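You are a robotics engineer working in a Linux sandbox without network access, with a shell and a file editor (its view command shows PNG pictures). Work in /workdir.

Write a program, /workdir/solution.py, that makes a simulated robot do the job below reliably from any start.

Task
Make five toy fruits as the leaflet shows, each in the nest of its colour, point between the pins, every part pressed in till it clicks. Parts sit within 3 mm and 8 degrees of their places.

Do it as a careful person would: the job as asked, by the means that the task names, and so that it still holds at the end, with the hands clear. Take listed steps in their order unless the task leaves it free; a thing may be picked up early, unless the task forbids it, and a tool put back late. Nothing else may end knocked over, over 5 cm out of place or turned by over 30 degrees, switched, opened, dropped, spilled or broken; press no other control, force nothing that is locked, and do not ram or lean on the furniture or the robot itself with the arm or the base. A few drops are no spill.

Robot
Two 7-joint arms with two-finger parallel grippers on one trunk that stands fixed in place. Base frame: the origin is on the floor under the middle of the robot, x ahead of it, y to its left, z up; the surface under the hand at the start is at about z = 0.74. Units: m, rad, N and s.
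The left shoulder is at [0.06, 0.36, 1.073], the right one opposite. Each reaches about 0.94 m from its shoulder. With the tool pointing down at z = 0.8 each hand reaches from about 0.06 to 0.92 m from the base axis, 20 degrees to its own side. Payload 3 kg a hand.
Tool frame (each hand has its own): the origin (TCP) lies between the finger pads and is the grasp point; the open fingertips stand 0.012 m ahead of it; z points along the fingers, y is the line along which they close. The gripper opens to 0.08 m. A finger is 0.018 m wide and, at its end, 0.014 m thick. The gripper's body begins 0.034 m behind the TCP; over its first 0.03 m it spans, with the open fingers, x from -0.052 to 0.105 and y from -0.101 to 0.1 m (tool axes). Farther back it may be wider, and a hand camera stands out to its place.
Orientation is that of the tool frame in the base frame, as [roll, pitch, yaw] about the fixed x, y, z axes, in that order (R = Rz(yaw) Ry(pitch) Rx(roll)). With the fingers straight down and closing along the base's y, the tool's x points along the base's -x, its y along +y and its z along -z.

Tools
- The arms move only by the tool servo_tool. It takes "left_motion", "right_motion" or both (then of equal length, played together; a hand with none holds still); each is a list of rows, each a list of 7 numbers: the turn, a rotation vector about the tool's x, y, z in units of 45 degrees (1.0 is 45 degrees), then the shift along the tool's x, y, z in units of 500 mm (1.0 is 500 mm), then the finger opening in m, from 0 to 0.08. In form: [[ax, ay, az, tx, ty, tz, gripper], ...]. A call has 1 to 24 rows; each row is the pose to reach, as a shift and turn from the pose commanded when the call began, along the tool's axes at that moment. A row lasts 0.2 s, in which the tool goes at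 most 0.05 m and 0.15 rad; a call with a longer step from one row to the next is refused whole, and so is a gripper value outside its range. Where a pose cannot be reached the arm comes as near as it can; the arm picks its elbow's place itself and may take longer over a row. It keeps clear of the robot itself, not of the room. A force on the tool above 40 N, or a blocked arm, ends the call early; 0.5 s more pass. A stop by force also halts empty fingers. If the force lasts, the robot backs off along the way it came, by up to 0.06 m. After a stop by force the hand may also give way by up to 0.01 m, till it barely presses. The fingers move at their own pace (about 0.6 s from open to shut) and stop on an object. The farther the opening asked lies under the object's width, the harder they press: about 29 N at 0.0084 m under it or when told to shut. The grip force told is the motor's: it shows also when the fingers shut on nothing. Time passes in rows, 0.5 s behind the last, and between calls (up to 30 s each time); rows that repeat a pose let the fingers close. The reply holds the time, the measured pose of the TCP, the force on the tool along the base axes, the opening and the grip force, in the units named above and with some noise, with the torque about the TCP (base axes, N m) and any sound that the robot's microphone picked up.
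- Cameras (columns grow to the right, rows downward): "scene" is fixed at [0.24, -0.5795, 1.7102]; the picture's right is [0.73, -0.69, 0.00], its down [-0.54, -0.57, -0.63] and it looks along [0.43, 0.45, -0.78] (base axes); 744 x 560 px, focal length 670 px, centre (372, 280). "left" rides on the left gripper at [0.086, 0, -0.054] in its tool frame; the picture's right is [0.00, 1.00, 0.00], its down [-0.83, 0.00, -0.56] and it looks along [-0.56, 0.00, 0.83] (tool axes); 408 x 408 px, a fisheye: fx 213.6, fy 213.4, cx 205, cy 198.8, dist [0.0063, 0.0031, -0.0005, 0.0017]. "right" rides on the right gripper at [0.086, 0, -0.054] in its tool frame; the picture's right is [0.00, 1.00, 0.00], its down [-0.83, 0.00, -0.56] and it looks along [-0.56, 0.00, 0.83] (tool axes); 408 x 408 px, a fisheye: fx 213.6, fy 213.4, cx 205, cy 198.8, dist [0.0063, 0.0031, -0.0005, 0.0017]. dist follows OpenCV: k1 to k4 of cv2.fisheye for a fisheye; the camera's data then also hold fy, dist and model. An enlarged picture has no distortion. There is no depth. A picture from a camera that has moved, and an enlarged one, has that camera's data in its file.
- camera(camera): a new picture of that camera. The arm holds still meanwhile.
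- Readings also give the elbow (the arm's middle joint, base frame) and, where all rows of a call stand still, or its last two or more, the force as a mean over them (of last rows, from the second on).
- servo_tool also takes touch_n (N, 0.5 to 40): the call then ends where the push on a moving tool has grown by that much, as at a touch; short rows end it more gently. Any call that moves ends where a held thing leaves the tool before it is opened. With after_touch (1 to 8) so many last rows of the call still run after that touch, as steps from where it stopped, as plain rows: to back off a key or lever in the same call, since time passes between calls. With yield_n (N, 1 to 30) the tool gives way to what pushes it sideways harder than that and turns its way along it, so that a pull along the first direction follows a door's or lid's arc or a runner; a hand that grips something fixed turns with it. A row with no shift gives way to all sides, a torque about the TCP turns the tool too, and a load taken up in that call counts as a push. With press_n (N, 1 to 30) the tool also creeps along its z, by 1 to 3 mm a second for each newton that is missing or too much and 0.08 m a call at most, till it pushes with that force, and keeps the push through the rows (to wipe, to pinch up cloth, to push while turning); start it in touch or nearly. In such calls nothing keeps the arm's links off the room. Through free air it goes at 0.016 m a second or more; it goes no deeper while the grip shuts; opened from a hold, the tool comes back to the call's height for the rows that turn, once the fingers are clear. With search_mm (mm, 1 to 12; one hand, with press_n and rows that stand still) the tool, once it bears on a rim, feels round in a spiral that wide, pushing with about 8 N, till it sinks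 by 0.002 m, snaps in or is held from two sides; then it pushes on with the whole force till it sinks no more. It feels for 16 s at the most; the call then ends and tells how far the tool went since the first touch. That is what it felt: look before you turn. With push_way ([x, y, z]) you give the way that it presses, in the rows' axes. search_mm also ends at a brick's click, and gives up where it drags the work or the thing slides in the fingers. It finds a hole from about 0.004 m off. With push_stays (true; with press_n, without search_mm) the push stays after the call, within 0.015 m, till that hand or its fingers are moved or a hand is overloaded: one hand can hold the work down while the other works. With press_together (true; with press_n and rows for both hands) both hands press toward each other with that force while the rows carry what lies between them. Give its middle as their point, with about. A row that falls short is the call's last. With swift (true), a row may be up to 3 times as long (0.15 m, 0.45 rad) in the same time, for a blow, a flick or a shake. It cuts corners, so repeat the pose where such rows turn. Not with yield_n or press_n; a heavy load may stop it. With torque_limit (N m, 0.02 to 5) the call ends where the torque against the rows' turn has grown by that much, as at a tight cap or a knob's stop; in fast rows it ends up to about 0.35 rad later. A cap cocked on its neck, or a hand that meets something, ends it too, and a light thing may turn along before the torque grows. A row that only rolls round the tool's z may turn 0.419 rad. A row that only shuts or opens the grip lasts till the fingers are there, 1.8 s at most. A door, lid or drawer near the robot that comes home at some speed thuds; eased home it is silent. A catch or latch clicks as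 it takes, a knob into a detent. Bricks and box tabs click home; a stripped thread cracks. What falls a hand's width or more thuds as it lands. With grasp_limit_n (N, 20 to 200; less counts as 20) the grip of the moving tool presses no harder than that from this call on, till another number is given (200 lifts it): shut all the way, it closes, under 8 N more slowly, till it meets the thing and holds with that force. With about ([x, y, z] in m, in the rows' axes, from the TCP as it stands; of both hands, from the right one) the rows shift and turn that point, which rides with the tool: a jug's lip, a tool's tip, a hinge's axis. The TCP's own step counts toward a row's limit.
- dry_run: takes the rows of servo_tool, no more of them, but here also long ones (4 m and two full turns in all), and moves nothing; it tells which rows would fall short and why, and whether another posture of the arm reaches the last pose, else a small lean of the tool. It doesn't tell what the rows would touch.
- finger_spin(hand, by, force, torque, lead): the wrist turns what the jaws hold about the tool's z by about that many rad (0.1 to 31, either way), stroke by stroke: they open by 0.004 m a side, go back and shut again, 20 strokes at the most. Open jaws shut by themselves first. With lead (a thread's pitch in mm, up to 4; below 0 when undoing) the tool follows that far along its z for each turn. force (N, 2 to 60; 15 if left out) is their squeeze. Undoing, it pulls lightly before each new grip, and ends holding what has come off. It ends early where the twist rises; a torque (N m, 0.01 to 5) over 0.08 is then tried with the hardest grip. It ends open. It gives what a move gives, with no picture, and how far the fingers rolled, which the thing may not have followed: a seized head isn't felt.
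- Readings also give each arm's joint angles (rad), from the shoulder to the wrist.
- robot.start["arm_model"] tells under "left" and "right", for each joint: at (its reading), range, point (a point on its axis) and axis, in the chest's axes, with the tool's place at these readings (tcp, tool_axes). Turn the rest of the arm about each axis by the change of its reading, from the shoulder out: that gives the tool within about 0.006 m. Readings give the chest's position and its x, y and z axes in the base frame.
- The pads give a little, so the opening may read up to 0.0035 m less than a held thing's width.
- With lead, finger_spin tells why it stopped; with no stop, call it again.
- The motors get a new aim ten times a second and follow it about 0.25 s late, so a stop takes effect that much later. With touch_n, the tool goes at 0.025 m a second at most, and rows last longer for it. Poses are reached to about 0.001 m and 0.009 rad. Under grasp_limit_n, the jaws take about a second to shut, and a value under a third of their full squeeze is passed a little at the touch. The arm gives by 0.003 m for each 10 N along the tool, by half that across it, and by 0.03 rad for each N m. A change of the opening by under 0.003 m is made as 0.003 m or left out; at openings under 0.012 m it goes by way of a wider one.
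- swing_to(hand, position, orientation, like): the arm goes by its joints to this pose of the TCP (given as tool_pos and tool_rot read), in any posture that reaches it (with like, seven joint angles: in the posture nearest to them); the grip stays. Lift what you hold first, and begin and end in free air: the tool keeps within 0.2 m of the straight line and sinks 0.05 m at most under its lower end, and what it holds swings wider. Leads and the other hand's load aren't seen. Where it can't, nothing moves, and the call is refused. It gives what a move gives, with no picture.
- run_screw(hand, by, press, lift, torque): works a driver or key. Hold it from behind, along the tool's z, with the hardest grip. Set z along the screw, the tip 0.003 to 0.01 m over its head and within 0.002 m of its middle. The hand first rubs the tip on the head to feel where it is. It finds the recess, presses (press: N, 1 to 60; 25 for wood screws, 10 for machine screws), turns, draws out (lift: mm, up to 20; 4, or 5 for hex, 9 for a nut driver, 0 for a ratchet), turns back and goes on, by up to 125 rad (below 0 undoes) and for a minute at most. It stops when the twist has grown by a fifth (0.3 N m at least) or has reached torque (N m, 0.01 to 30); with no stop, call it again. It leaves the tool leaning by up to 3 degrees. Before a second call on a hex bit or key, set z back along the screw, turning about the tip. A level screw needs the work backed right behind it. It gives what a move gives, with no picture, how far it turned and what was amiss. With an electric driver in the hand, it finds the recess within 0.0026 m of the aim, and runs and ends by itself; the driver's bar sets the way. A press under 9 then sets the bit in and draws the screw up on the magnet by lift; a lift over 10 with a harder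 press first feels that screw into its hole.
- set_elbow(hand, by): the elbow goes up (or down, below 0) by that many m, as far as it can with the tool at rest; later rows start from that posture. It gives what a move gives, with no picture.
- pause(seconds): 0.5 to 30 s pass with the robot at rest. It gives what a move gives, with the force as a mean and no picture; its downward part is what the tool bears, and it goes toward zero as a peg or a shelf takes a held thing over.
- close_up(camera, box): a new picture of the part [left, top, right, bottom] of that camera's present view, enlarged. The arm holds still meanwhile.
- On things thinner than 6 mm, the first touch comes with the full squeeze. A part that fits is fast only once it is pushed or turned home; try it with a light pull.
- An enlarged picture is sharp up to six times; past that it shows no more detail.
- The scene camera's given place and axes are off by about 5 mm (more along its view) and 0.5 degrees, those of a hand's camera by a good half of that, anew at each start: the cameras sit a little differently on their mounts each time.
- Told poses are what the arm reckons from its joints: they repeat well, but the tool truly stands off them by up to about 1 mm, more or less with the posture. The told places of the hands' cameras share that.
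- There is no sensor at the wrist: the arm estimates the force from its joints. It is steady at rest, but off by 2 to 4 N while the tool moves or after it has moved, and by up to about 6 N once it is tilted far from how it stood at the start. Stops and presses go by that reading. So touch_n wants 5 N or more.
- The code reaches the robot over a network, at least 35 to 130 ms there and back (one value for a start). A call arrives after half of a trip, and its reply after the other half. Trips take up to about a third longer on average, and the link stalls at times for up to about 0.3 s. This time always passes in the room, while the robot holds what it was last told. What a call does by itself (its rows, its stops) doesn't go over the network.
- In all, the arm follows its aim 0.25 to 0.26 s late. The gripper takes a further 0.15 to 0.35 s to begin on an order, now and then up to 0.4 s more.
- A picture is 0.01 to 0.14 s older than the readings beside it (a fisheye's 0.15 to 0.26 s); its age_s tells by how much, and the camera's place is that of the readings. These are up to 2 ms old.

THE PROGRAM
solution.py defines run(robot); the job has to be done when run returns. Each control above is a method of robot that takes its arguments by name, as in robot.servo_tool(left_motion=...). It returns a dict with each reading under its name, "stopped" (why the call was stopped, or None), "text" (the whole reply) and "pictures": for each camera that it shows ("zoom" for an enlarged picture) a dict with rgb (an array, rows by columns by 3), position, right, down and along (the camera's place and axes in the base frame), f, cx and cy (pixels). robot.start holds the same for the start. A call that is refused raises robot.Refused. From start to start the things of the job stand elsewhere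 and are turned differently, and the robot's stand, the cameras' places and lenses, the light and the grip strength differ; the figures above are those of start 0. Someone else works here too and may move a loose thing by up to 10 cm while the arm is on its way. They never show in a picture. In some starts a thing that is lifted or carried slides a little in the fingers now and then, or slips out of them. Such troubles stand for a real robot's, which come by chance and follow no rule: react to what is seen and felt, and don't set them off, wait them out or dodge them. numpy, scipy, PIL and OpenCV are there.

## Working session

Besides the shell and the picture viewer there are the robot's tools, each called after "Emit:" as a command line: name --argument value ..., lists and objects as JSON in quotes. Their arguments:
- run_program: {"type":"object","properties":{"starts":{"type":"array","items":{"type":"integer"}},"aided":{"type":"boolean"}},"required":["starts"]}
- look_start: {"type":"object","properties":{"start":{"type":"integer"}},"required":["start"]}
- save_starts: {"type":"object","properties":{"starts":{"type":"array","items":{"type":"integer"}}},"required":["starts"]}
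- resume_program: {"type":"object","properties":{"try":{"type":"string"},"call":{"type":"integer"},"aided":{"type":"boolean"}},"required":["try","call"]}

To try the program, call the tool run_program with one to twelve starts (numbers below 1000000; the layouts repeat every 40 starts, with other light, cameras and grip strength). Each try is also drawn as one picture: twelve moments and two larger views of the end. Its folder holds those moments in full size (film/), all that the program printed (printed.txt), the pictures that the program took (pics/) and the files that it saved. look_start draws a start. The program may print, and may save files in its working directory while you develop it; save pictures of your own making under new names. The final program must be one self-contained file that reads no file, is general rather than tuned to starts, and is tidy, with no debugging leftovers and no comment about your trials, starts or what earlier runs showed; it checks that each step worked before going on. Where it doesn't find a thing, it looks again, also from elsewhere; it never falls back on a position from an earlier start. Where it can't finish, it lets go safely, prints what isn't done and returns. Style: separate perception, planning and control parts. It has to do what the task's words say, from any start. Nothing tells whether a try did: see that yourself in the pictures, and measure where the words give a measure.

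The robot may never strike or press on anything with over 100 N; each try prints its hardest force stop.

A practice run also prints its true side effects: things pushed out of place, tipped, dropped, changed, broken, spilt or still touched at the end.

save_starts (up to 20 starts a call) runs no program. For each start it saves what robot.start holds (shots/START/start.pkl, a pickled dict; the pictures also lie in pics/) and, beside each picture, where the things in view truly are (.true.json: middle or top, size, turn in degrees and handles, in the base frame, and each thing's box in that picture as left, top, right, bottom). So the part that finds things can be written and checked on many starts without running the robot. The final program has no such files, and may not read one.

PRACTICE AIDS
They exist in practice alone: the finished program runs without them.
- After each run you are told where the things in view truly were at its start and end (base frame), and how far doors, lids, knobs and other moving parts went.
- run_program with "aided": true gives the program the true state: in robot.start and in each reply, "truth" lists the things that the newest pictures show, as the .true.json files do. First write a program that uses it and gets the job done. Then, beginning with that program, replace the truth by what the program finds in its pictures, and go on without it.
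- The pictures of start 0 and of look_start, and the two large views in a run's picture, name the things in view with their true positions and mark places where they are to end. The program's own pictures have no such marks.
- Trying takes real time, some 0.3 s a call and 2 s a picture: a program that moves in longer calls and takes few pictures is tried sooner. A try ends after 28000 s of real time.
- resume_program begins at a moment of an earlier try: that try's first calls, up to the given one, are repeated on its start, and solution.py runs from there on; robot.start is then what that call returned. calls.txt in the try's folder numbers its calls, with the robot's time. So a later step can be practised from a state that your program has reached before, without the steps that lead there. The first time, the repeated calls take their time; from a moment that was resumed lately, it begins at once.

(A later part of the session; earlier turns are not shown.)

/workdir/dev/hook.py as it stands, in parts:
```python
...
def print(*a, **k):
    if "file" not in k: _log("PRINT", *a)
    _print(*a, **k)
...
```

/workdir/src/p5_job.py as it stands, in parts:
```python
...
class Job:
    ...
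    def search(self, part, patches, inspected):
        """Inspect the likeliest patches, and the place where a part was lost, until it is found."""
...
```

Emit:
run_program --starts '[240,241,242,243,244,245,246,247,248,249,250,251]' --aided true

```text
start 240: the program ran to its end; ended at 1865 s after 1205 calls; force stops 0; side effects: none; picture: runs/068_start240/film.png
truly, at the start (base frame, m): orange back shell middle [0.614, 0.143, 0.752], turned -50.0 degrees; dark leaf sprig middle [0.813, -0.034, 0.758], turned -76.0 degrees; orange face shell middle [0.836, -0.474, 0.768], turned -118.0 degrees; yellow back shell middle [0.747, 0.11, 0.752], turned -90.0 degrees; dark leaf sprig middle [0.823, -0.094, 0.758], turned -87.0 degrees; yellow face shell middle [0.895, -0.51, 0.768], turned -63.0 degrees; red back shell middle [0.633, 0.086, 0.752], turned -5.0 degrees; dark leaf sprig middle [0.834, -0.156, 0.758], turned -78.0 degrees; red face shell middle [0.774, -0.461, 0.768], turned -88.0 degrees; purple back shell middle [0.719, 0.169, 0.752], turned 85.0 degrees; dark leaf sprig middle [0.844, -0.218, 0.758], turned -72.0 degrees; purple face shell middle [0.775, -0.529, 0.768], turned -148.0 degrees; green back shell middle [0.68, 0.123, 0.752], turned -135.0 degrees; dark leaf sprig middle [0.854, -0.278, 0.758], turned -83.0 degrees; green face shell middle [0.839, -0.537, 0.768], turned -83.0 degrees; sprig rest middle [0.833, -0.156, 0.748], turned -80.0 degrees
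truly, at the end (base frame, m): orange back shell middle [0.728, -0.06, 0.762], turned -92.0 degrees; dark leaf sprig middle [0.705, -0.059, 0.772], turned -93.0 degrees; orange face shell middle [0.836, -0.474, 0.768], turned -118.0 degrees; yellow back shell middle [0.747, 0.11, 0.752], turned -90.0 degrees; dark leaf sprig middle [0.823, -0.094, 0.758], turned -87.0 degrees; yellow face shell middle [0.895, -0.51, 0.768], turned -63.0 degrees; red back shell middle [0.633, 0.086, 0.752], turned -5.0 degrees; dark leaf sprig middle [0.834, -0.156, 0.758], turned -78.0 degrees; red face shell middle [0.774, -0.461, 0.768], turned -88.0 degrees; purple back shell middle [0.719, 0.169, 0.752], turned 85.0 degrees; dark leaf sprig middle [0.844, -0.218, 0.758], turned -72.0 degrees; purple face shell middle [0.775, -0.529, 0.768], turned -148.0 degrees; green back shell middle [0.68, 0.123, 0.752], turned -135.0 degrees; dark leaf sprig middle [0.854, -0.278, 0.758], turned -83.0 degrees; green face shell middle [0.839, -0.537, 0.768], turned -83.0 degrees; blender jug middle [0.665, 0.7, 0.776], turned -90.0 degrees
Trouble the fingers missed the sprig
Trouble the fingers missed the sprig
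Trouble the fingers met something beside the sprig
Not done: orange sprig, orange face, yellow back, yellow sprig, yellow face, red back, red sprig, red face, purple back, purple sprig, purple face, green back, green sprig, green face
calls 1205 time 1864.7 elbow -0.3969 46

start 241: the program ran to its end; ended at 1564 s after 903 calls; force stops 1, the hardest at 40 N; side effects: none; picture: runs/068_start241/film.png
truly, at the start (base frame, m): orange back shell middle [0.621, 0.127, 0.752], turned -55.0 degrees; dark leaf sprig middle [0.763, -0.05, 0.758], turned -80.0 degrees; orange face shell middle [0.778, -0.445, 0.768], turned -122.0 degrees; yellow back shell middle [0.751, 0.082, 0.752], turned -95.0 degrees; dark leaf sprig middle [0.769, -0.111, 0.758], turned -91.0 degrees; yellow face shell middle [0.834, -0.484, 0.768], turned -67.0 degrees; red back shell middle [0.636, 0.069, 0.752], turned -10.0 degrees; dark leaf sprig middle [0.776, -0.173, 0.758], turned -82.0 degrees; red face shell middle [0.716, -0.428, 0.768], turned -92.0 degrees; purple back shell middle [0.728, 0.143, 0.752], turned 80.0 degrees; dark leaf sprig middle [0.782, -0.236, 0.758], turned -76.0 degrees; purple face shell middle [0.713, -0.496, 0.768], turned -152.0 degrees; green back shell middle [0.685, 0.102, 0.752], turned -140.0 degrees; dark leaf sprig middle [0.788, -0.296, 0.758], turned -87.0 degrees; green face shell middle [0.777, -0.508, 0.768], turned -87.0 degrees; small steel tray middle [0.681, 0.104, 0.747], turned 10.0 degrees
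truly, at the end (base frame, m): orange back shell middle [0.678, -0.06, 0.762], turned -91.0 degrees; dark leaf sprig middle [0.725, 0.06, 0.746], turned -31.0 degrees; orange face shell middle [0.778, -0.445, 0.768], turned -122.0 degrees; yellow back shell middle [0.778, 0.099, 0.752], turned -90.0 degrees; dark leaf sprig middle [0.769, -0.11, 0.758], turned -91.0 degrees; yellow face shell middle [0.834, -0.484, 0.768], turned -67.0 degrees; red back shell middle [0.658, 0.083, 0.752], turned -171.0 degrees; dark leaf sprig middle [0.776, -0.173, 0.758], turned -82.0 degrees; red face shell middle [0.716, -0.428, 0.768], turned -92.0 degrees; purple back shell middle [0.75, 0.158, 0.752], turned 84.0 degrees; dark leaf sprig middle [0.782, -0.236, 0.758], turned -76.0 degrees; purple face shell middle [0.713, -0.496, 0.768], turned -152.0 degrees; green back shell middle [0.712, 0.114, 0.752], turned -136.0 degrees; dark leaf sprig middle [0.788, -0.296, 0.758], turned -87.0 degrees; green face shell middle [0.777, -0.508, 0.768], turned -87.0 degrees; blender jug middle [0.615, 0.7, 0.776], turned -90.0 degrees
Trouble the right arm stopped in row 4 (right hand): the held thing left the tool; the commanded pose is now the measured one
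Trouble the fingers missed the sprig
Trouble the sprig slipped out of the fingers
Trouble the fingers missed the sprig
Trouble the fingers met something beside the sprig
Trouble the fingers met something beside the sprig
Trouble the fingers met something beside the sprig
Trouble the fingers met something beside the sprig
Trouble the fingers missed the sprig
Trouble the fingers met something beside the sprig
Trouble the fingers met something beside the sprig
Trouble the fingers missed the sprig
Trouble the fingers met something beside the sprig
Trouble the fingers missed the sprig
Trouble the fingers met something beside the sprig
Trouble the fingers met something beside the sprig
Trouble the fingers missed the sprig
Trouble the fingers met something beside the sprig
Trouble the fingers met something beside the sprig
Trouble the fingers met something beside the sprig
Trouble the sprig slipped out of the fingers
Trouble the fingers met something beside the sprig
Trouble the fingers missed the sprig
Trouble the fingers met something beside the sprig
Trouble the fingers missed the sprig
Trouble the fingers met something beside the sprig
Trouble the fingers met something beside the sprig
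Trouble the fingers met something beside the sprig
Trouble the fingers missed the sprig
Trouble the fingers missed the sprig
Not done: orange sprig, orange face, yellow back, yellow sprig, yellow face, red back, red sprig, red face, purple back, purple sprig, purple face, green back, green sprig, green face
calls 903 time 1563.6 elbow -0.411 49

start 242: the program ran to its end; ended at 1560 s after 1068 calls; force stops 0; side effects: none; picture: runs/068_start242/film.png
truly, at the start (base frame, m): orange back shell middle [0.733, 0.192, 0.752], turned -66.0 degrees; dark leaf sprig middle [0.766, 0.026, 0.758], turned -80.0 degrees; orange face shell middle [0.644, -0.43, 0.768], turned -115.0 degrees; yellow back shell middle [0.852, 0.123, 0.752], turned -106.0 degrees; dark leaf sprig middle [0.772, -0.034, 0.758], turned -91.0 degrees; yellow face shell middle [0.705, -0.462, 0.768], turned -60.0 degrees; red back shell middle [0.736, 0.131, 0.752], turned -21.0 degrees; dark leaf sprig middle [0.779, -0.097, 0.758], turned -82.0 degrees; red face shell middle [0.58, -0.421, 0.768], turned -85.0 degrees; purple back shell middle [0.841, 0.187, 0.752], turned 69.0 degrees; dark leaf sprig middle [0.786, -0.159, 0.758], turned -76.0 degrees; purple face shell middle [0.586, -0.489, 0.768], turned -145.0 degrees; green back shell middle [0.791, 0.154, 0.752], turned -151.0 degrees; dark leaf sprig middle [0.792, -0.22, 0.758], turned -87.0 degrees; green face shell middle [0.651, -0.493, 0.768], turned -80.0 degrees; small steel tray middle [0.788, 0.157, 0.747], turned -1.0 degrees
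truly, at the end (base frame, m): orange back shell middle [0.678, -0.01, 0.762], turned -90.0 degrees; dark leaf sprig middle [0.655, -0.01, 0.772], turned -91.0 degrees; orange face shell middle [0.644, -0.43, 0.768], turned -115.0 degrees; yellow back shell middle [0.852, 0.123, 0.752], turned -106.0 degrees; dark leaf sprig middle [0.772, -0.034, 0.758], turned -91.0 degrees; yellow face shell middle [0.705, -0.462, 0.768], turned -60.0 degrees; red back shell middle [0.736, 0.131, 0.752], turned -21.0 degrees; dark leaf sprig middle [0.779, -0.097, 0.758], turned -82.0 degrees; red face shell middle [0.58, -0.421, 0.768], turned -85.0 degrees; purple back shell middle [0.841, 0.187, 0.752], turned 69.0 degrees; dark leaf sprig middle [0.786, -0.159, 0.758], turned -76.0 degrees; purple face shell middle [0.586, -0.489, 0.768], turned -145.0 degrees; green back shell middle [0.791, 0.154, 0.752], turned -151.0 degrees; dark leaf sprig middle [0.792, -0.22, 0.758], turned -87.0 degrees; green face shell middle [0.651, -0.493, 0.768], turned -80.0 degrees; peg board middle [0.636, -0.458, 0.756], turned -95.0 degrees
Not done: orange sprig, orange face, yellow back, yellow sprig, yellow face, red back, red sprig, red face, purple back, purple sprig, purple face, green back, green sprig, green face
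calls 1068 time 1559.8 elbow -0.4119 48

start 243: the program ran to its end; ended at 1613 s after 1083 calls; force stops 0; side effects: none; picture: runs/068_start243/film.png
truly, at the start (base frame, m): orange back shell middle [0.657, 0.139, 0.752], turned -70.0 degrees; dark leaf sprig middle [0.778, -0.061, 0.758], turned -87.0 degrees; orange face shell middle [0.831, -0.408, 0.768], turned -97.0 degrees; yellow back shell middle [0.771, 0.064, 0.752], turned -110.0 degrees; dark leaf sprig middle [0.777, -0.122, 0.758], turned -98.0 degrees; yellow face shell middle [0.899, -0.42, 0.768], turned -42.0 degrees; red back shell middle [0.656, 0.079, 0.752], turned -25.0 degrees; dark leaf sprig middle [0.775, -0.185, 0.758], turned -89.0 degrees; red face shell middle [0.768, -0.418, 0.768], turned -67.0 degrees; purple back shell middle [0.765, 0.128, 0.752], turned 65.0 degrees; dark leaf sprig middle [0.774, -0.248, 0.758], turned -83.0 degrees; purple face shell middle [0.794, -0.481, 0.768], turned -127.0 degrees; green back shell middle [0.712, 0.099, 0.752], turned -155.0 degrees; dark leaf sprig middle [0.772, -0.308, 0.758], turned -94.0 degrees; green face shell middle [0.857, -0.466, 0.768], turned -62.0 degrees; sprig rest middle [0.775, -0.185, 0.748], turned -91.0 degrees
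truly, at the end (base frame, m): orange back shell middle [0.678, -0.06, 0.762], turned -90.0 degrees; dark leaf sprig middle [0.654, -0.06, 0.772], turned -91.0 degrees; orange face shell middle [0.831, -0.408, 0.768], turned -97.0 degrees; yellow back shell middle [0.771, 0.064, 0.752], turned -110.0 degrees; dark leaf sprig middle [0.777, -0.122, 0.758], turned -97.0 degrees; yellow face shell middle [0.899, -0.42, 0.768], turned -42.0 degrees; red back shell middle [0.656, 0.079, 0.752], turned -25.0 degrees; dark leaf sprig middle [0.775, -0.185, 0.758], turned -89.0 degrees; red face shell middle [0.768, -0.418, 0.768], turned -67.0 degrees; purple back shell middle [0.765, 0.128, 0.752], turned 65.0 degrees; dark leaf sprig middle [0.774, -0.248, 0.758], turned -83.0 degrees; purple face shell middle [0.794, -0.481, 0.768], turned -127.0 degrees; green back shell middle [0.712, 0.099, 0.752], turned -155.0 degrees; dark leaf sprig middle [0.772, -0.308, 0.758], turned -94.0 degrees; green face shell middle [0.857, -0.466, 0.768], turned -62.0 degrees; blender jug middle [0.615, 0.7, 0.776], turned -90.0 degrees
Not done: orange sprig, orange face, yellow back, yellow sprig, yellow face, red back, red sprig, red face, purple back, purple sprig, purple face, green back, green sprig, green face
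calls 1083 time 1613.4 elbow -0.3908 47

start 244: the program ran to its end; ended at 1606 s after 911 calls; force stops 5, the hardest at 59 N; side effects: none; picture: runs/068_start244/film.png
truly, at the start (base frame, m): orange back shell middle [0.645, 0.177, 0.752], turned -78.0 degrees; dark leaf sprig middle [0.783, -0.041, 0.758], turned -88.0 degrees; orange face shell middle [0.621, -0.379, 0.768], turned -134.0 degrees; yellow back shell middle [0.747, 0.086, 0.752], turned -118.0 degrees; dark leaf sprig middle [0.782, -0.101, 0.758], turned -99.0 degrees; yellow face shell middle [0.668, -0.43, 0.768], turned -79.0 degrees; red back shell middle [0.636, 0.117, 0.752], turned -33.0 degrees; dark leaf sprig middle [0.78, -0.164, 0.758], turned -90.0 degrees; red face shell middle [0.564, -0.35, 0.768], turned -104.0 degrees; purple back shell middle [0.75, 0.151, 0.752], turned 57.0 degrees; dark leaf sprig middle [0.778, -0.227, 0.758], turned -84.0 degrees; purple face shell middle [0.547, -0.416, 0.768], turned -164.0 degrees; green back shell middle [0.694, 0.129, 0.752], turned -163.0 degrees; dark leaf sprig middle [0.776, -0.288, 0.758], turned -95.0 degrees; green face shell middle [0.607, -0.441, 0.768], turned -99.0 degrees; small steel tray middle [0.691, 0.132, 0.747], turned -13.0 degrees
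truly, at the end (base frame, m): orange back shell middle [0.678, -0.01, 0.762], turned -90.0 degrees; dark leaf sprig middle [0.709, -0.03, 0.754], turned -63.0 degrees; orange face shell middle [0.621, -0.379, 0.768], turned -134.0 degrees; yellow back shell middle [0.747, 0.086, 0.752], turned -118.0 degrees; dark leaf sprig middle [0.782, -0.101, 0.758], turned -99.0 degrees; yellow face shell middle [0.668, -0.43, 0.768], turned -79.0 degrees; red back shell middle [0.636, 0.117, 0.752], turned -33.0 degrees; dark leaf sprig middle [0.78, -0.164, 0.758], turned -90.0 degrees; red face shell middle [0.564, -0.35, 0.768], turned -104.0 degrees; purple back shell middle [0.75, 0.151, 0.752], turned 57.0 degrees; dark leaf sprig middle [0.778, -0.227, 0.758], turned -84.0 degrees; purple face shell middle [0.547, -0.416, 0.768], turned -164.0 degrees; green back shell middle [0.694, 0.129, 0.752], turned -163.0 degrees; dark leaf sprig middle [0.776, -0.288, 0.758], turned -95.0 degrees; green face shell middle [0.607, -0.441, 0.768], turned -99.0 degrees; peg board middle [0.605, -0.404, 0.756], turned -114.0 degrees
Trouble the right arm stopped in row 5 (right hand): the held thing left the tool; the commanded pose is now the measured one
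Trouble the fingers met something beside the sprig
Trouble the fingers met something beside the sprig
Trouble the fingers met something beside the sprig
Trouble the fingers missed the sprig
Trouble the fingers missed the sprig
Trouble the fingers missed the sprig
Trouble the fingers missed the sprig
Trouble the fingers missed the sprig
Trouble the fingers met something beside the sprig
Trouble the fingers missed the sprig
Trouble the fingers missed the sprig
Trouble the fingers missed the sprig
Trouble the fingers missed the sprig
Trouble the fingers missed the sprig
Trouble the fingers missed the sprig
Trouble the fingers missed the sprig
Trouble the fingers missed the sprig
Trouble the fingers missed the sprig
Trouble the fingers missed the sprig
Trouble the fingers missed the sprig
Trouble the fingers met something beside the sprig
Trouble the fingers missed the sprig
Trouble the fingers missed the sprig
Trouble the fingers missed the sprig
Trouble the fingers missed the sprig
Trouble the fingers met something beside the sprig
Trouble the sprig slipped out of the fingers
Trouble the fingers missed the sprig
Trouble the fingers missed the sprig
Trouble the fingers missed the sprig
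Trouble the fingers missed the sprig
Trouble the sprig slipped out of the fingers
Trouble the fingers met something beside the sprig
Trouble the fingers missed the sprig
Trouble the fingers met something beside the sprig
Not done: orange sprig, orange face, yellow back, yellow sprig, yellow face, red back, red sprig, red face, purple back, purple sprig, purple face, green back, green sprig, green face
calls 911 time 1605.6 elbow -0.4099 343

start 245: the program ran to its end; ended at 1634 s after 1096 calls; force stops 0; side effects: none; picture: runs/068_start245/film.png
truly, at the start (base frame, m): orange back shell middle [0.515, 0.118, 0.752], turned -35.0 degrees; dark leaf sprig middle [0.788, -0.04, 0.758], turned -75.0 degrees; orange face shell middle [0.733, -0.412, 0.768], turned -94.0 degrees; yellow back shell middle [0.652, 0.122, 0.752], turned -75.0 degrees; dark leaf sprig middle [0.8, -0.099, 0.758], turned -86.0 degrees; yellow face shell middle [0.802, -0.42, 0.768], turned -39.0 degrees; red back shell middle [0.549, 0.069, 0.752], turned 10.0 degrees; dark leaf sprig middle [0.813, -0.161, 0.758], turned -77.0 degrees; red face shell middle [0.671, -0.426, 0.768], turned -64.0 degrees; purple back shell middle [0.609, 0.171, 0.752], turned 100.0 degrees; dark leaf sprig middle [0.825, -0.223, 0.758], turned -71.0 degrees; purple face shell middle [0.7, -0.487, 0.768], turned -124.0 degrees; green back shell middle [0.584, 0.117, 0.752], turned -120.0 degrees; dark leaf sprig middle [0.837, -0.282, 0.758], turned -82.0 degrees; green face shell middle [0.762, -0.468, 0.768], turned -59.0 degrees; small steel tray middle [0.579, 0.118, 0.747], turned 30.0 degrees
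truly, at the end (base frame, m): orange back shell middle [0.678, -0.01, 0.762], turned -89.0 degrees; dark leaf sprig middle [0.655, -0.01, 0.772], turned -94.0 degrees; orange face shell middle [0.733, -0.412, 0.768], turned -94.0 degrees; yellow back shell middle [0.652, 0.122, 0.752], turned -75.0 degrees; dark leaf sprig middle [0.8, -0.099, 0.758], turned -86.0 degrees; yellow face shell middle [0.802, -0.42, 0.768], turned -39.0 degrees; red back shell middle [0.549, 0.069, 0.752], turned 10.0 degrees; dark leaf sprig middle [0.813, -0.161, 0.758], turned -77.0 degrees; red face shell middle [0.671, -0.426, 0.768], turned -64.0 degrees; purple back shell middle [0.609, 0.171, 0.752], turned 100.0 degrees; dark leaf sprig middle [0.825, -0.223, 0.758], turned -71.0 degrees; purple face shell middle [0.7, -0.487, 0.768], turned -124.0 degrees; green back shell middle [0.584, 0.117, 0.752], turned -120.0 degrees; dark leaf sprig middle [0.837, -0.282, 0.758], turned -82.0 degrees; green face shell middle [0.762, -0.468, 0.768], turned -59.0 degrees; peg board middle [0.737, -0.441, 0.756], turned -74.0 degrees
Trouble the sprig has shifted in the fingers
Not done: orange sprig, orange face, yellow back, yellow sprig, yellow face, red back, red sprig, red face, purple back, purple sprig, purple face, green back, green sprig, green face
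calls 1096 time 1634.0 elbow -0.5148 1095

start 246: the program ran to its end; ended at 1512 s after 924 calls; force stops 1, the hardest at 40 N; side effects: none; picture: runs/068_start246/film.png
truly, at the start (base frame, m): orange back shell middle [0.555, 0.185, 0.752], turned -35.0 degrees; dark leaf sprig middle [0.729, -0.034, 0.758], turned -84.0 degrees; orange face shell middle [0.698, -0.387, 0.768], turned -122.0 degrees; yellow back shell middle [0.692, 0.186, 0.752], turned -75.0 degrees; dark leaf sprig middle [0.731, -0.094, 0.758], turned -95.0 degrees; yellow face shell middle [0.755, -0.427, 0.768], turned -67.0 degrees; red back shell middle [0.588, 0.134, 0.752], turned 10.0 degrees; dark leaf sprig middle [0.734, -0.157, 0.758], turned -86.0 degrees; red face shell middle [0.637, -0.369, 0.768], turned -92.0 degrees; purple back shell middle [0.65, 0.236, 0.752], turned 100.0 degrees; dark leaf sprig middle [0.736, -0.22, 0.758], turned -80.0 degrees; purple face shell middle [0.633, -0.437, 0.768], turned -152.0 degrees; green back shell middle [0.623, 0.182, 0.752], turned -120.0 degrees; dark leaf sprig middle [0.739, -0.281, 0.758], turned -91.0 degrees; green face shell middle [0.697, -0.45, 0.768], turned -87.0 degrees; sprig rest middle [0.734, -0.157, 0.748], turned -88.0 degrees
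truly, at the end (base frame, m): orange back shell middle [0.628, -0.01, 0.762], turned -89.0 degrees; dark leaf sprig middle [0.556, -0.026, 0.742], turned 70.0 degrees; orange face shell middle [0.698, -0.387, 0.768], turned -122.0 degrees; yellow back shell middle [0.692, 0.186, 0.752], turned -75.0 degrees; dark leaf sprig middle [0.731, -0.094, 0.758], turned -95.0 degrees; yellow face shell middle [0.755, -0.427, 0.768], turned -67.0 degrees; red back shell middle [0.588, 0.134, 0.752], turned 10.0 degrees; dark leaf sprig middle [0.734, -0.157, 0.758], turned -86.0 degrees; red face shell middle [0.637, -0.369, 0.768], turned -92.0 degrees; purple back shell middle [0.65, 0.236, 0.752], turned 100.0 degrees; dark leaf sprig middle [0.736, -0.22, 0.758], turned -80.0 degrees; purple face shell middle [0.633, -0.437, 0.768], turned -152.0 degrees; green back shell middle [0.623, 0.182, 0.752], turned -120.0 degrees; dark leaf sprig middle [0.739, -0.281, 0.758], turned -91.0 degrees; green face shell middle [0.697, -0.45, 0.768], turned -87.0 degrees; peg board middle [0.687, -0.414, 0.756], turned -102.0 degrees
Trouble the left arm stopped in row 3 (left hand): the held thing left the tool; the commanded pose is now the measured one
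Trouble the fingers met something beside the sprig
Trouble the fingers met something beside the sprig
Trouble the fingers missed the sprig
Trouble the fingers met something beside the sprig
Trouble the fingers missed the sprig
Trouble the fingers missed the sprig
Trouble the fingers met something beside the sprig
Trouble the fingers met something beside the sprig
Trouble the fingers met something beside the sprig
Trouble the fingers missed the sprig
Trouble the fingers missed the sprig
Trouble the fingers met something beside the sprig
Trouble the fingers missed the sprig
Trouble the fingers met something beside the sprig
Trouble the sprig slipped out of the fingers
Trouble the fingers met something beside the sprig
Trouble the fingers met something beside the sprig
Trouble the fingers met something beside the sprig
Trouble the fingers missed the sprig
Trouble the fingers met something beside the sprig
Trouble the fingers met something beside the sprig
Trouble the fingers missed the sprig
Not done: orange sprig, orange face, yellow back, yellow sprig, yellow face, red back, red sprig, red face, purple back, purple sprig, purple face, green back, green sprig, green face
calls 924 time 1512.2 elbow -0.5681 717

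start 247: the program ran to its end; ended at 1913 s after 1141 calls; force stops 3, the hardest at 40 N; side effects: none; picture: runs/068_start247/film.png
truly, at the start (base frame, m): orange back shell middle [0.506, 0.132, 0.752], turned -79.0 degrees; dark leaf sprig middle [0.779, -0.048, 0.758], turned -93.0 degrees; orange face shell middle [0.632, -0.484, 0.768], turned -130.0 degrees; yellow back shell middle [0.607, 0.039, 0.752], turned -119.0 degrees; dark leaf sprig middle [0.771, -0.108, 0.758], turned -104.0 degrees; yellow face shell middle [0.683, -0.531, 0.768], turned -75.0 degrees; red back shell middle [0.496, 0.072, 0.752], turned -34.0 degrees; dark leaf sprig middle [0.763, -0.171, 0.758], turned -95.0 degrees; red face shell middle [0.573, -0.459, 0.768], turned -100.0 degrees; purple back shell middle [0.611, 0.104, 0.752], turned 56.0 degrees; dark leaf sprig middle [0.755, -0.233, 0.758], turned -89.0 degrees; purple face shell middle [0.561, -0.526, 0.768], turned -160.0 degrees; green back shell middle [0.554, 0.083, 0.752], turned -164.0 degrees; dark leaf sprig middle [0.747, -0.293, 0.758], turned -100.0 degrees; green face shell middle [0.622, -0.546, 0.768], turned -95.0 degrees; sprig rest middle [0.763, -0.17, 0.748], turned -97.0 degrees
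truly, at the end (base frame, m): orange back shell middle [0.628, -0.11, 0.762], turned -90.0 degrees; dark leaf sprig middle [0.59, -0.106, 0.754], turned -11.0 degrees; orange face shell middle [0.632, -0.484, 0.768], turned -130.0 degrees; yellow back shell middle [0.607, 0.039, 0.752], turned -119.0 degrees; dark leaf sprig middle [0.771, -0.108, 0.758], turned -104.0 degrees; yellow face shell middle [0.683, -0.531, 0.768], turned -75.0 degrees; red back shell middle [0.496, 0.072, 0.752], turned -34.0 degrees; dark leaf sprig middle [0.763, -0.171, 0.758], turned -95.0 degrees; red face shell middle [0.573, -0.459, 0.768], turned -100.0 degrees; purple back shell middle [0.611, 0.104, 0.752], turned 56.0 degrees; dark leaf sprig middle [0.755, -0.233, 0.758], turned -89.0 degrees; purple face shell middle [0.561, -0.526, 0.768], turned -160.0 degrees; green back shell middle [0.554, 0.083, 0.752], turned -164.0 degrees; dark leaf sprig middle [0.747, -0.293, 0.758], turned -100.0 degrees; green face shell middle [0.622, -0.546, 0.768], turned -95.0 degrees; peg board middle [0.618, -0.509, 0.756], turned -110.0 degrees
Trouble the sprig slipped out of the fingers
Trouble the sprig slipped out of the fingers
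Trouble the right arm stopped in row 3 (right hand): the held thing left the tool; the commanded pose is now the measured one
Trouble the fingers met something beside the sprig
Trouble the fingers met something beside the sprig
Trouble the fingers missed the sprig
Trouble the fingers missed the sprig
Trouble the fingers missed the sprig
Trouble the fingers missed the sprig
Trouble the fingers missed the sprig
Trouble the fingers missed the sprig
Trouble the fingers met something beside the sprig
Trouble the fingers met something beside the sprig
Trouble the fingers met something beside the sprig
Trouble the fingers met something beside the sprig
Trouble the fingers met something beside the sprig
Trouble the fingers missed the sprig
Trouble the sprig has shifted in the fingers
Trouble the sprig slipped out of the fingers
Trouble the fingers met something beside the sprig
Trouble the fingers missed the sprig
Not done: orange sprig, orange face, yellow back, yellow sprig, yellow face, red back, red sprig, red face, purple back, purple sprig, purple face, green back, green sprig, green face
calls 1141 time 1913.0 elbow -0.516 423

start 248: the program ran to its end; ended at 1527 s after 1071 calls; force stops 1, the hardest at 57 N; side effects: none; picture: runs/068_start248/film.png
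truly, at the start (base frame, m): orange back shell middle [0.578, 0.181, 0.752], turned -52.0 degrees; dark leaf sprig middle [0.747, -0.056, 0.758], turned -86.0 degrees; orange face shell middle [0.655, -0.436, 0.768], turned -122.0 degrees; yellow back shell middle [0.71, 0.144, 0.752], turned -92.0 degrees; dark leaf sprig middle [0.748, -0.116, 0.758], turned -97.0 degrees; yellow face shell middle [0.711, -0.476, 0.768], turned -67.0 degrees; red back shell middle [0.596, 0.123, 0.752], turned -7.0 degrees; dark leaf sprig middle [0.748, -0.18, 0.758], turned -88.0 degrees; red face shell middle [0.593, -0.419, 0.768], turned -92.0 degrees; purple back shell middle [0.684, 0.203, 0.752], turned 83.0 degrees; dark leaf sprig middle [0.749, -0.243, 0.758], turned -82.0 degrees; purple face shell middle [0.589, -0.487, 0.768], turned -152.0 degrees; green back shell middle [0.643, 0.159, 0.752], turned -137.0 degrees; dark leaf sprig middle [0.749, -0.303, 0.758], turned -93.0 degrees; green face shell middle [0.653, -0.499, 0.768], turned -87.0 degrees; sprig rest middle [0.748, -0.179, 0.748], turned -90.0 degrees
truly, at the end (base frame, m): orange back shell middle [0.628, -0.01, 0.762], turned -90.0 degrees; dark leaf sprig middle [0.595, -0.023, 0.754], turned -91.0 degrees; orange face shell middle [0.655, -0.436, 0.768], turned -122.0 degrees; yellow back shell middle [0.71, 0.144, 0.752], turned -92.0 degrees; dark leaf sprig middle [0.748, -0.116, 0.758], turned -97.0 degrees; yellow face shell middle [0.711, -0.476, 0.768], turned -67.0 degrees; red back shell middle [0.596, 0.123, 0.752], turned -7.0 degrees; dark leaf sprig middle [0.748, -0.18, 0.758], turned -88.0 degrees; red face shell middle [0.593, -0.419, 0.768], turned -92.0 degrees; purple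 back shell middle [0.684, 0.203, 0.752], turned 83.0 degrees; dark leaf sprig middle [0.749, -0.243, 0.758], turned -82.0 degrees; purple face shell middle [0.589, -0.487, 0.768], turned -152.0 degrees; green back shell middle [0.643, 0.159, 0.752], turned -137.0 degrees; dark leaf sprig middle [0.749, -0.303, 0.758], turned -93.0 degrees; green face shell middle [0.653, -0.499, 0.768], turned -87.0 degrees; peg board middle [0.644, -0.463, 0.756], turned -102.0 degrees
Trouble the fingers missed the sprig
Not done: orange sprig, orange face, yellow back, yellow sprig, yellow face, red back, red sprig, red face, purple back, purple sprig, purple face, green back, green sprig, green face
calls 1071 time 1527.1 elbow -0.4071 47

start 249: the program ran to its end; ended at 1701 s after 1080 calls; force stops 0; side effects: none; picture: runs/068_start249/film.png
truly, at the start (base frame, m): orange back shell middle [0.587, 0.171, 0.752], turned -31.0 degrees; dark leaf sprig middle [0.864, -0.053, 0.758], turned -86.0 degrees; orange face shell middle [0.706, -0.389, 0.768], turned -106.0 degrees; yellow back shell middle [0.724, 0.182, 0.752], turned -71.0 degrees; dark leaf sprig middle [0.864, -0.113, 0.758], turned -97.0 degrees; yellow face shell middle [0.772, -0.411, 0.768], turned -51.0 degrees; red back shell middle [0.624, 0.123, 0.752], turned 14.0 degrees; dark leaf sprig middle [0.864, -0.176, 0.758], turned -88.0 degrees; red face shell middle [0.642, -0.39, 0.768], turned -76.0 degrees; purple back shell middle [0.678, 0.229, 0.752], turned 104.0 degrees; dark leaf sprig middle [0.864, -0.239, 0.758], turned -82.0 degrees; purple face shell middle [0.658, -0.456, 0.768], turned -136.0 degrees; green back shell middle [0.656, 0.173, 0.752], turned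 -116.0 degrees; dark leaf sprig middle [0.864, -0.3, 0.758], turned -93.0 degrees; green face shell middle [0.723, -0.45, 0.768], turned -71.0 degrees; small steel tray middle [0.651, 0.173, 0.747], turned 34.0 degrees
truly, at the end (base frame, m): orange back shell middle [0.728, -0.01, 0.762], turned -89.0 degrees; dark leaf sprig middle [0.704, -0.01, 0.772], turned -92.0 degrees; orange face shell middle [0.706, -0.389, 0.768], turned -106.0 degrees; yellow back shell middle [0.724, 0.182, 0.752], turned -71.0 degrees; dark leaf sprig middle [0.878, -0.114, 0.758], turned -98.0 degrees; yellow face shell middle [0.772, -0.411, 0.768], turned -51.0 degrees; red back shell middle [0.624, 0.123, 0.752], turned 14.0 degrees; dark leaf sprig middle [0.876, -0.177, 0.758], turned -92.0 degrees; red face shell middle [0.642, -0.39, 0.768], turned -76.0 degrees; purple back shell middle [0.678, 0.229, 0.752], turned 104.0 degrees; dark leaf sprig middle [0.873, -0.239, 0.758], turned -86.0 degrees; purple face shell middle [0.658, -0.456, 0.768], turned -136.0 degrees; green back shell middle [0.656, 0.173, 0.752], turned -116.0 degrees; dark leaf sprig middle [0.869, -0.299, 0.758], turned -96.0 degrees; green face shell middle [0.723, -0.45, 0.768], turned -71.0 degrees; peg board middle [0.703, -0.418, 0.756], turned -86.0 degrees
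Trouble the fingers missed the sprig
Not done: orange sprig, orange face, yellow back, yellow sprig, yellow face, red back, red sprig, red face, purple back, purple sprig, purple face, green back, green sprig, green face
calls 1080 time 1701.4 elbow -0.3821 1080

start 250: the program ran to its end; ended at 1626 s after 1144 calls; force stops 0; side effects: none; picture: runs/068_start250/film.png
truly, at the start (base frame, m): orange back shell middle [0.748, 0.264, 0.752], turned -96.0 degrees; dark leaf sprig middle [0.832, 0.031, 0.758], turned -84.0 degrees; orange face shell middle [0.643, -0.37, 0.768], turned -121.0 degrees; yellow back shell middle [0.818, 0.146, 0.752], turned -136.0 degrees; dark leaf sprig middle [0.834, -0.03, 0.758], turned -95.0 degrees; yellow face shell middle [0.7, -0.409, 0.768], turned -66.0 degrees; red back shell middle [0.721, 0.21, 0.752], turned -51.0 degrees; dark leaf sprig middle [0.836, -0.093, 0.758], turned -86.0 degrees; red face shell middle [0.581, -0.354, 0.768], turned -91.0 degrees; purple back shell middle [0.84, 0.207, 0.752], turned 39.0 degrees; dark leaf sprig middle [0.838, -0.156, 0.758], turned -80.0 degrees; purple face shell middle [0.579, -0.422, 0.768], turned -151.0 degrees; green back shell middle [0.78, 0.203, 0.752], turned 179.0 degrees; dark leaf sprig middle [0.839, -0.216, 0.758], turned -91.0 degrees; green face shell middle [0.643, -0.434, 0.768], turned -86.0 degrees; peg board middle [0.633, -0.398, 0.756], turned -101.0 degrees
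truly, at the end (base frame, m): orange back shell middle [0.728, 0.04, 0.762], turned -91.0 degrees; dark leaf sprig middle [0.707, 0.041, 0.772], turned -90.0 degrees; orange face shell middle [0.643, -0.37, 0.768], turned -121.0 degrees; yellow back shell middle [0.818, 0.146, 0.752], turned -136.0 degrees; dark leaf sprig middle [0.838, -0.029, 0.758], turned -112.0 degrees; yellow face shell middle [0.7, -0.409, 0.768], turned -66.0 degrees; red back shell middle [0.721, 0.21, 0.752], turned -51.0 degrees; dark leaf sprig middle [0.841, -0.095, 0.758], turned -88.0 degrees; red face shell middle [0.581, -0.354, 0.768], turned -91.0 degrees; purple back shell middle [0.84, 0.207, 0.752], turned 39.0 degrees; dark leaf sprig middle [0.841, -0.158, 0.758], turned -81.0 degrees; purple face shell middle [0.579, -0.422, 0.768], turned -151.0 degrees; green back shell middle [0.78, 0.203, 0.752], turned 179.0 degrees; dark leaf sprig middle [0.841, -0.219, 0.758], turned -92.0 degrees; green face shell middle [0.643, -0.434, 0.768], turned -86.0 degrees; peg board middle [0.633, -0.398, 0.756], turned -101.0 degrees
Trouble the fingers missed the sprig
Not done: orange sprig, orange face, yellow back, yellow sprig, yellow face, red back, red sprig, red face, purple back, purple sprig, purple face, green back, green sprig, green face
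calls 1144 time 1626.2 elbow -0.3959 44

start 251: the program ran to its end; ended at 1657 s after 1110 calls; force stops 0; side effects: none; picture: runs/068_start251/film.png
truly, at the start (base frame, m): orange back shell middle [0.569, 0.256, 0.752], turned -34.0 degrees; dark leaf sprig middle [0.759, 0.019, 0.758], turned -87.0 degrees; orange face shell middle [0.731, -0.35, 0.768], turned -97.0 degrees; yellow back shell middle [0.706, 0.26, 0.752], turned -74.0 degrees; dark leaf sprig middle [0.759, -0.042, 0.758], turned -98.0 degrees; yellow face shell middle [0.799, -0.362, 0.768], turned -42.0 degrees; red back shell middle [0.604, 0.206, 0.752], turned 11.0 degrees; dark leaf sprig middle [0.758, -0.105, 0.758], turned -89.0 degrees; red face shell middle [0.668, -0.361, 0.768], turned -67.0 degrees; purple back shell middle [0.664, 0.309, 0.752], turned 101.0 degrees; dark leaf sprig middle [0.757, -0.168, 0.758], turned -83.0 degrees; purple face shell middle [0.694, -0.424, 0.768], turned -127.0 degrees; green back shell middle [0.638, 0.255, 0.752], turned -119.0 degrees; dark leaf sprig middle [0.757, -0.228, 0.758], turned -94.0 degrees; green face shell middle [0.757, -0.408, 0.768], turned -62.0 degrees; small steel tray middle [0.634, 0.255, 0.747], turned 31.0 degrees
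truly, at the end (base frame, m): orange back shell middle [0.678, 0.04, 0.762], turned -91.0 degrees; dark leaf sprig middle [0.654, 0.04, 0.772], turned -88.0 degrees; orange face shell middle [0.731, -0.35, 0.768], turned -97.0 degrees; yellow back shell middle [0.706, 0.26, 0.752], turned -74.0 degrees; dark leaf sprig middle [0.759, -0.042, 0.758], turned -98.0 degrees; yellow face shell middle [0.799, -0.362, 0.768], turned -42.0 degrees; red back shell middle [0.604, 0.206, 0.752], turned 11.0 degrees; dark leaf sprig middle [0.758, -0.105, 0.758], turned -89.0 degrees; red face shell middle [0.668, -0.361, 0.768], turned -67.0 degrees; purple back shell middle [0.664, 0.309, 0.752], turned 101.0 degrees; dark leaf sprig middle [0.757, -0.168, 0.758], turned -83.0 degrees; purple face shell middle [0.694, -0.424, 0.768], turned -127.0 degrees; green back shell middle [0.638, 0.255, 0.752], turned -119.0 degrees; dark leaf sprig middle [0.757, -0.228, 0.758], turned -94.0 degrees; green face shell middle [0.757, -0.408, 0.768], turned -62.0 degrees; small steel tray middle [0.634, 0.255, 0.747], turned 31.0 degrees
Trouble the sprig has shifted in the fingers
Not done: orange sprig, orange face, yellow back, yellow sprig, yellow face, red back, red sprig, red face, purple back, purple sprig, purple face, green back, green sprig, green face
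calls 1110 time 1657.5 elbow -0.3629 14
```

```bash
cd /workdir; python3 - <<'EOF'
import re,glob,collections
import numpy as np
c=collections.defaultdict(collections.Counter); o=collections.defaultdict(list)
for f in sorted(glob.glob('runs/068_*/log.txt')):
    for l in open(f):
        m=re.search(r'RESULT (\([^)]*\)) (\w+) d\[([^\]]+)\] r\[([^\]]+)\]',l)
        if m:
            c[m[1]][m[2]]+=1
            if m[2] in('ok','redo'): o[m[1]].append(np.array((m[3]+' '+m[4]).split(),float))
            if m[2] in ('lost',): print(f[5:17],l.strip())
for k in c: 
    a=np.array(o[k]); a=a[np.abs(a[:,:3]).max(1)<6]; print(k,dict(c[k]),a.mean(0).round(2),a.std(0).round(2))
EOF
for r in 241 244 246 247; do echo == $r; grep -E "PLAN sprig|Trouble|push" runs/068_start$r/log.txt | cut -c1-135 | awk '/Trouble/{t=1} t' | head -24; done
```

```text
068_start240 [ 258  375.5] RESULT (-11.5, 8.5, 0) lost d[0. 0. 0.] r[0. 0. 0.]
068_start240 [ 918 1376.7] RESULT (-10, 8.5, 0) lost d[0. 0. 0.] r[0. 0. 0.]
068_start241 [ 172  227.0] RESULT (-11.5, 8.5, 0) lost d[0. 0. 0.] r[0. 0. 0.]
068_start245 [ 668  968.5] RESULT (-10, 8, 10) lost d[0. 0. 0.] r[0. 0. 0.]
068_start248 [1048 1473.7] RESULT (-10, 8, 10) lost d[0. 0. 0.] r[0. 0. 0.]
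068_start249 [ 562  844.0] RESULT (-10, 8, 10) lost d[0. 0. 0.] r[0. 0. 0.]
068_start249 [ 746 1160.4] RESULT (-10, 8, 10) lost d[0. 0. 0.] r[0. 0. 0.]
068_start251 [ 763 1093.4] RESULT (-10, 8.5, 0) lost d[0. 0. 0.] r[0. 0. 0.]
(-11.5, 8.5, 0) {'ok': 84, 'lost': 2, 'redo': 10, 'trouble': 3} [-0.03  0.14  0.91  0.38  0.18  0.02] [0.31 0.23 0.22 0.17 0.35 1.79]
(-10, 8, 10) {'ok': 78, 'redo': 11, 'lost': 4, 'trouble': 2} [-0.21  0.06  1.31  0.31  0.07 -0.13] [0.41 0.27 0.23 0.13 0.32 2.24]
(-10, 3, 10) {'ok': 75, 'redo': 18, 'trouble': 1} [-0.24  0.07  1.33  0.31 -0.03 -0.63] [0.48 0.37 0.28 0.3  0.37 2.35]
(-10, 8.5, 0) {'ok': 86, 'lost': 2, 'redo': 8, 'trouble': 2} [-0.09  0.1   0.97  0.4   0.14  0.44] [0.31 0.31 0.21 0.17 0.38 1.94]
== 241
[ 301  438.5] PRINT Trouble the right arm stopped in row 4 (right hand): the held thing left the tool; the commanded pose is now the me
[ 343  478.5] PLAN sprig at (584.3,-89.9,741.8) h-11.6 l172.9: left ROOT_HOLD az0 p-170 F -> other hand cost 151 0.3s
[ 353  503.9] PRINT Trouble the fingers missed the sprig
[ 355  511.0] PLAN sprig at (584.9,-90.0,741.8) h-11.9 l173.4: left ROOT_HOLD az0 p-170  -> other hand cost 186 0.3s
[ 360  524.1] PLAN sprig at (584.1,-101.3,742.9) h8.7 l173.6: left ROOT_HOLD az0 p-170  -> other hand cost 160 0.2s
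[ 372  549.3] PRINT Trouble the sprig slipped out of the fingers
[ 422  605.1] PLAN sprig at (670.2,39.5,750.8) h-166.9 l150.7: left LEAF_HOLD az0 p165 F -> other hand cost 177 0.4s
[ 436  640.3] PRINT Trouble the fingers missed the sprig
[ 438  647.0] PLAN sprig at (670.6,39.7,751.6) h-166.8 l150.6: left LEAF_HOLD az0 p175  -> other hand cost 194 0.3s
[ 456  685.2] PLAN sprig at (685.8,60.7,745.4) h-124.6 l173.6: left ROOT_HOLD az0 p-170 F -> other hand cost 135 0.1s
[ 466  709.0] PRINT Trouble the fingers met something beside the sprig
[ 468  715.8] PLAN sprig at (686.1,60.9,746.3) h-124.9 l173.4: left ROOT_HOLD az0 p-170  -> other hand cost 159 0.2s
[ 479  737.1] PRINT Trouble the fingers met something beside the sprig
[ 481  743.9] PLAN sprig at (685.3,60.3,746.9) h-124.6 l172.9: left ROOT_HOLD az0 p-170 F -> other hand cost 208 0.2s
[ 481  743.9] push sprig
[ 490  762.6] PRINT Trouble the fingers met something beside the sprig
[ 492  769.3] PLAN sprig at (686.1,60.5,746.2) h-125.0 l173.4: left ROOT_HOLD az0 p-170  -> other hand cost 238 0.2s
[ 492  769.3] push sprig
[ 503  790.3] PRINT Trouble the fingers met something beside the sprig
[ 505  797.0] PLAN sprig at (685.6,59.1,747.0) h-124.6 l172.9: left EXTRA az-36.5 p175 F -> table cost 243 0.2s
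[ 505  797.0] push sprig
[ 516  820.3] PRINT Trouble the fingers missed the sprig
[ 518  827.0] PLAN sprig at (686.0,59.9,746.3) h-124.7 l173.3: left EXTRA az36.5 p175 F -> table cost 245 0.2s
[ 518  827.0] push sprig
== 244
[ 266  358.1] PRINT Trouble the right arm stopped in row 5 (right hand): the held thing left the tool; the commanded pose is now the me
[ 309  395.9] PLAN sprig at (703.3,-38.2,758.6) h-123.0 l154.8: left LEAF_HOLD az0 p175  -> other hand cost 224 0.4s
[ 315  411.9] PRINT Trouble the fingers met something beside the sprig
[ 317  418.5] PLAN sprig at (702.8,-39.3,759.0) h-123.6 l155.1: left LEAF_HOLD az0 p175 F -> other hand cost 254 0.4s
[ 327  438.6] PRINT Trouble the fingers met something beside the sprig
[ 329  445.2] PLAN sprig at (703.6,-38.2,758.4) h-123.6 l155.4: right LEAF_HOLD az0 p175  -> other hand cost 283 0.8s
[ 340  467.5] PRINT Trouble the fingers met something beside the sprig
[ 342  474.1] PLAN sprig at (702.8,-41.0,759.5) h-123.6 l155.1: right LEAF_HOLD az0 p-155  -> other hand cost 321 1.0s
[ 342  474.1] push sprig
[ 406  568.0] PLAN sprig at (706.2,-37.7,753.9) h-130.0 l173.4: left EXTRA az36.5 p175 F -> table cost 303 0.8s
[ 418  599.1] PRINT Trouble the fingers missed the sprig
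[ 420  605.7] PLAN sprig at (706.8,-37.7,754.5) h-129.4 l172.5: right EXTRA az36.5 p-180  -> table cost 312 1.0s
[ 433  634.5] PRINT Trouble the fingers missed the sprig
[ 435  641.1] PLAN sprig at (705.5,-39.2,755.1) h-129.5 l172.9: right EXTRA az36.5 p175 F -> table cost 339 0.8s
[ 447  666.7] PRINT Trouble the fingers missed the sprig
[ 449  673.3] PLAN sprig at (707.8,-37.3,754.4) h-132.0 l172.6: right EXTRA az36.5 p-175 F -> table cost 354 1.0s
[ 449  673.3] push sprig
[ 459  690.6] PRINT Trouble the fingers missed the sprig
[ 461  697.2] PLAN sprig at (707.8,-35.9,754.5) h-133.4 l173.0: right EXTRA az36.5 p175  -> table cost 396 0.9s
[ 461  697.2] push sprig
[ 473  723.6] PRINT Trouble the fingers missed the sprig
[ 475  730.2] PLAN sprig at (705.3,-35.8,755.2) h-135.9 l172.6: right ROOT_HOLD az0 p170 F -> other hand cost 288 0.6s
[ 475  730.2] push sprig
[ 485  750.7] PRINT Trouble the fingers met something beside the sprig
== 246
[ 532  738.2] PRINT Trouble the left arm stopped in row 3 (left hand): the held thing left the tool; the commanded pose is now the meas
[ 578  780.4] PLAN sprig at (554.5,-40.6,742.4) h-27.1 l173.4: left ROOT_HOLD az0 p-170 F -> other hand cost 212 0.4s
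[ 587  798.5] PRINT Trouble the fingers met something beside the sprig
[ 589  805.2] PLAN sprig at (554.7,-40.8,742.1) h-26.8 l173.4: left ROOT_HOLD az0 p-170  -> other hand cost 239 0.4s
[ 599  825.6] PRINT Trouble the fingers met something beside the sprig
[ 601  832.2] PLAN sprig at (555.1,-40.8,742.8) h-26.6 l173.6: left EXTRA az-36.5 p175 F -> table cost 244 0.3s
[ 601  832.2] push sprig
[ 613  859.2] PRINT Trouble the fingers missed the sprig
[ 615  865.8] PLAN sprig at (554.2,-41.0,742.1) h-26.8 l173.2: right ROOT_HOLD az0 p-170 F -> other hand cost 262 0.6s
[ 615  865.8] push sprig
[ 626  886.6] PRINT Trouble the fingers met something beside the sprig
[ 628  893.3] PLAN sprig at (555.6,-41.5,742.0) h-27.7 l173.5: right EXTRA az-36.5 p-180  -> table cost 277 0.7s
[ 628  893.3] push sprig
[ 641  921.8] PRINT Trouble the fingers missed the sprig
[ 643  928.4] PLAN sprig at (555.4,-41.2,742.1) h-27.8 l173.7: right EXTRA az-36.5 p175  -> table cost 303 0.8s
[ 643  928.4] push sprig
[ 653  946.6] PRINT Trouble the fingers missed the sprig
[ 655  953.2] PLAN sprig at (555.7,-40.1,741.9) h-26.8 l173.6: right ROOT_HOLD az0 p-170  -> other hand cost 299 0.8s
[ 655  953.2] push sprig
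[ 674  995.8] PLAN sprig at (554.8,-25.2,742.0) h-21.7 l172.9: left ROOT_HOLD az0 p-170  -> other hand cost 193 0.4s
[ 685 1023.8] PRINT Trouble the fingers met something beside the sprig
[ 687 1030.4] PLAN sprig at (555.1,-25.5,743.0) h-21.6 l173.2: left ROOT_HOLD az0 p-170 F -> other hand cost 226 0.4s
[ 696 1049.9] PRINT Trouble the fingers met something beside the sprig
[ 698 1056.5] PLAN sprig at (554.3,-24.8,742.5) h-21.6 l173.2: right ROOT_HOLD az0 p-165  -> other hand cost 247 0.5s
== 247
[ 133  171.0] PRINT Trouble the sprig slipped out of the fingers
[ 177  211.1] PLAN sprig at (669.2,-61.5,741.9) h-144.2 l173.4: left ROOT_HOLD az0 p-170 F -> other hand cost 147 0.2s
[ 240  355.4] PRINT Trouble the sprig slipped out of the fingers
[ 290  411.1] PLAN sprig at (350.1,-75.6,742.6) h66.5 l5.5: right ROOT_HOLD az0 p-10  -> seat cost 29 0.3s
[ 318  465.0] PLAN sprig at (604.9,-110.2,772.1) h0.5 l0.6: right LEAF_HOLD az0 p10  -> seat cost 12 0.3s
[ 341  500.3] PLAN sprig at (604.7,-110.0,772.3) h-1.1 l0.0: right LEAF_HOLD az0 p10  -> seat cost 12 0.3s
[ 365  534.8] PLAN sprig at (604.2,-109.9,772.3) h0.3 l0.2: right LEAF_HOLD az0 p0  -> seat cost 15 0.3s
[ 389  570.5] PLAN sprig at (605.0,-110.1,772.3) h0.4 l0.4: right LEAF_HOLD az0 p0  -> seat cost 15 0.3s
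[ 398  585.6] PRINT Trouble the right arm stopped in row 3 (right hand): the held thing left the tool; the commanded pose is now the me
[ 441  628.4] PLAN sprig at (603.4,-117.2,762.2) h170.5 l124.4: left LEAF_HOLD az0 p-155  -> other hand cost 298 0.8s
[ 449  648.0] PRINT Trouble the fingers met something beside the sprig
[ 451  654.8] PLAN sprig at (603.4,-117.3,762.0) h170.6 l124.7: left LEAF_HOLD az0 p-155 F -> other hand cost 328 1.2s
[ 461  677.1] PRINT Trouble the fingers met something beside the sprig
[ 463  683.8] PLAN sprig at (603.7,-117.0,761.5) h171.2 l124.9: right LEAF_HOLD az0 p-155  -> other hand cost 370 4.7s
[ 463  683.8] push sprig
[ 479  731.0] PLAN sprig at (601.6,-111.5,757.8) h-171.6 l159.6: left LEAF_HOLD az0 p-170  -> other hand cost 251 0.5s
[ 489  754.0] PRINT Trouble the fingers missed the sprig
[ 491  760.7] PLAN sprig at (601.2,-111.3,758.2) h-171.6 l159.4: left LEAF_HOLD az0 p-170 F -> other hand cost 282 1.5s
[ 508  794.6] PLAN sprig at (600.4,-111.4,757.2) h-174.5 l160.9: left LEAF_HOLD az0 p175  -> other hand cost 286 1.4s
[ 518  818.3] PRINT Trouble the fingers missed the sprig
[ 520  825.0] PLAN sprig at (599.8,-111.3,757.8) h-174.3 l161.9: left LEAF_HOLD az0 p-170 F -> other hand cost 293 3.3s
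[ 520  825.0] push sprig
[ 580  905.4] PLAN sprig at (593.1,-72.1,749.3) h138.3 l49.9: right EXTRA az-36.5 p0  -> table cost 180 2.6s
[ 580  905.4] push sprig
```

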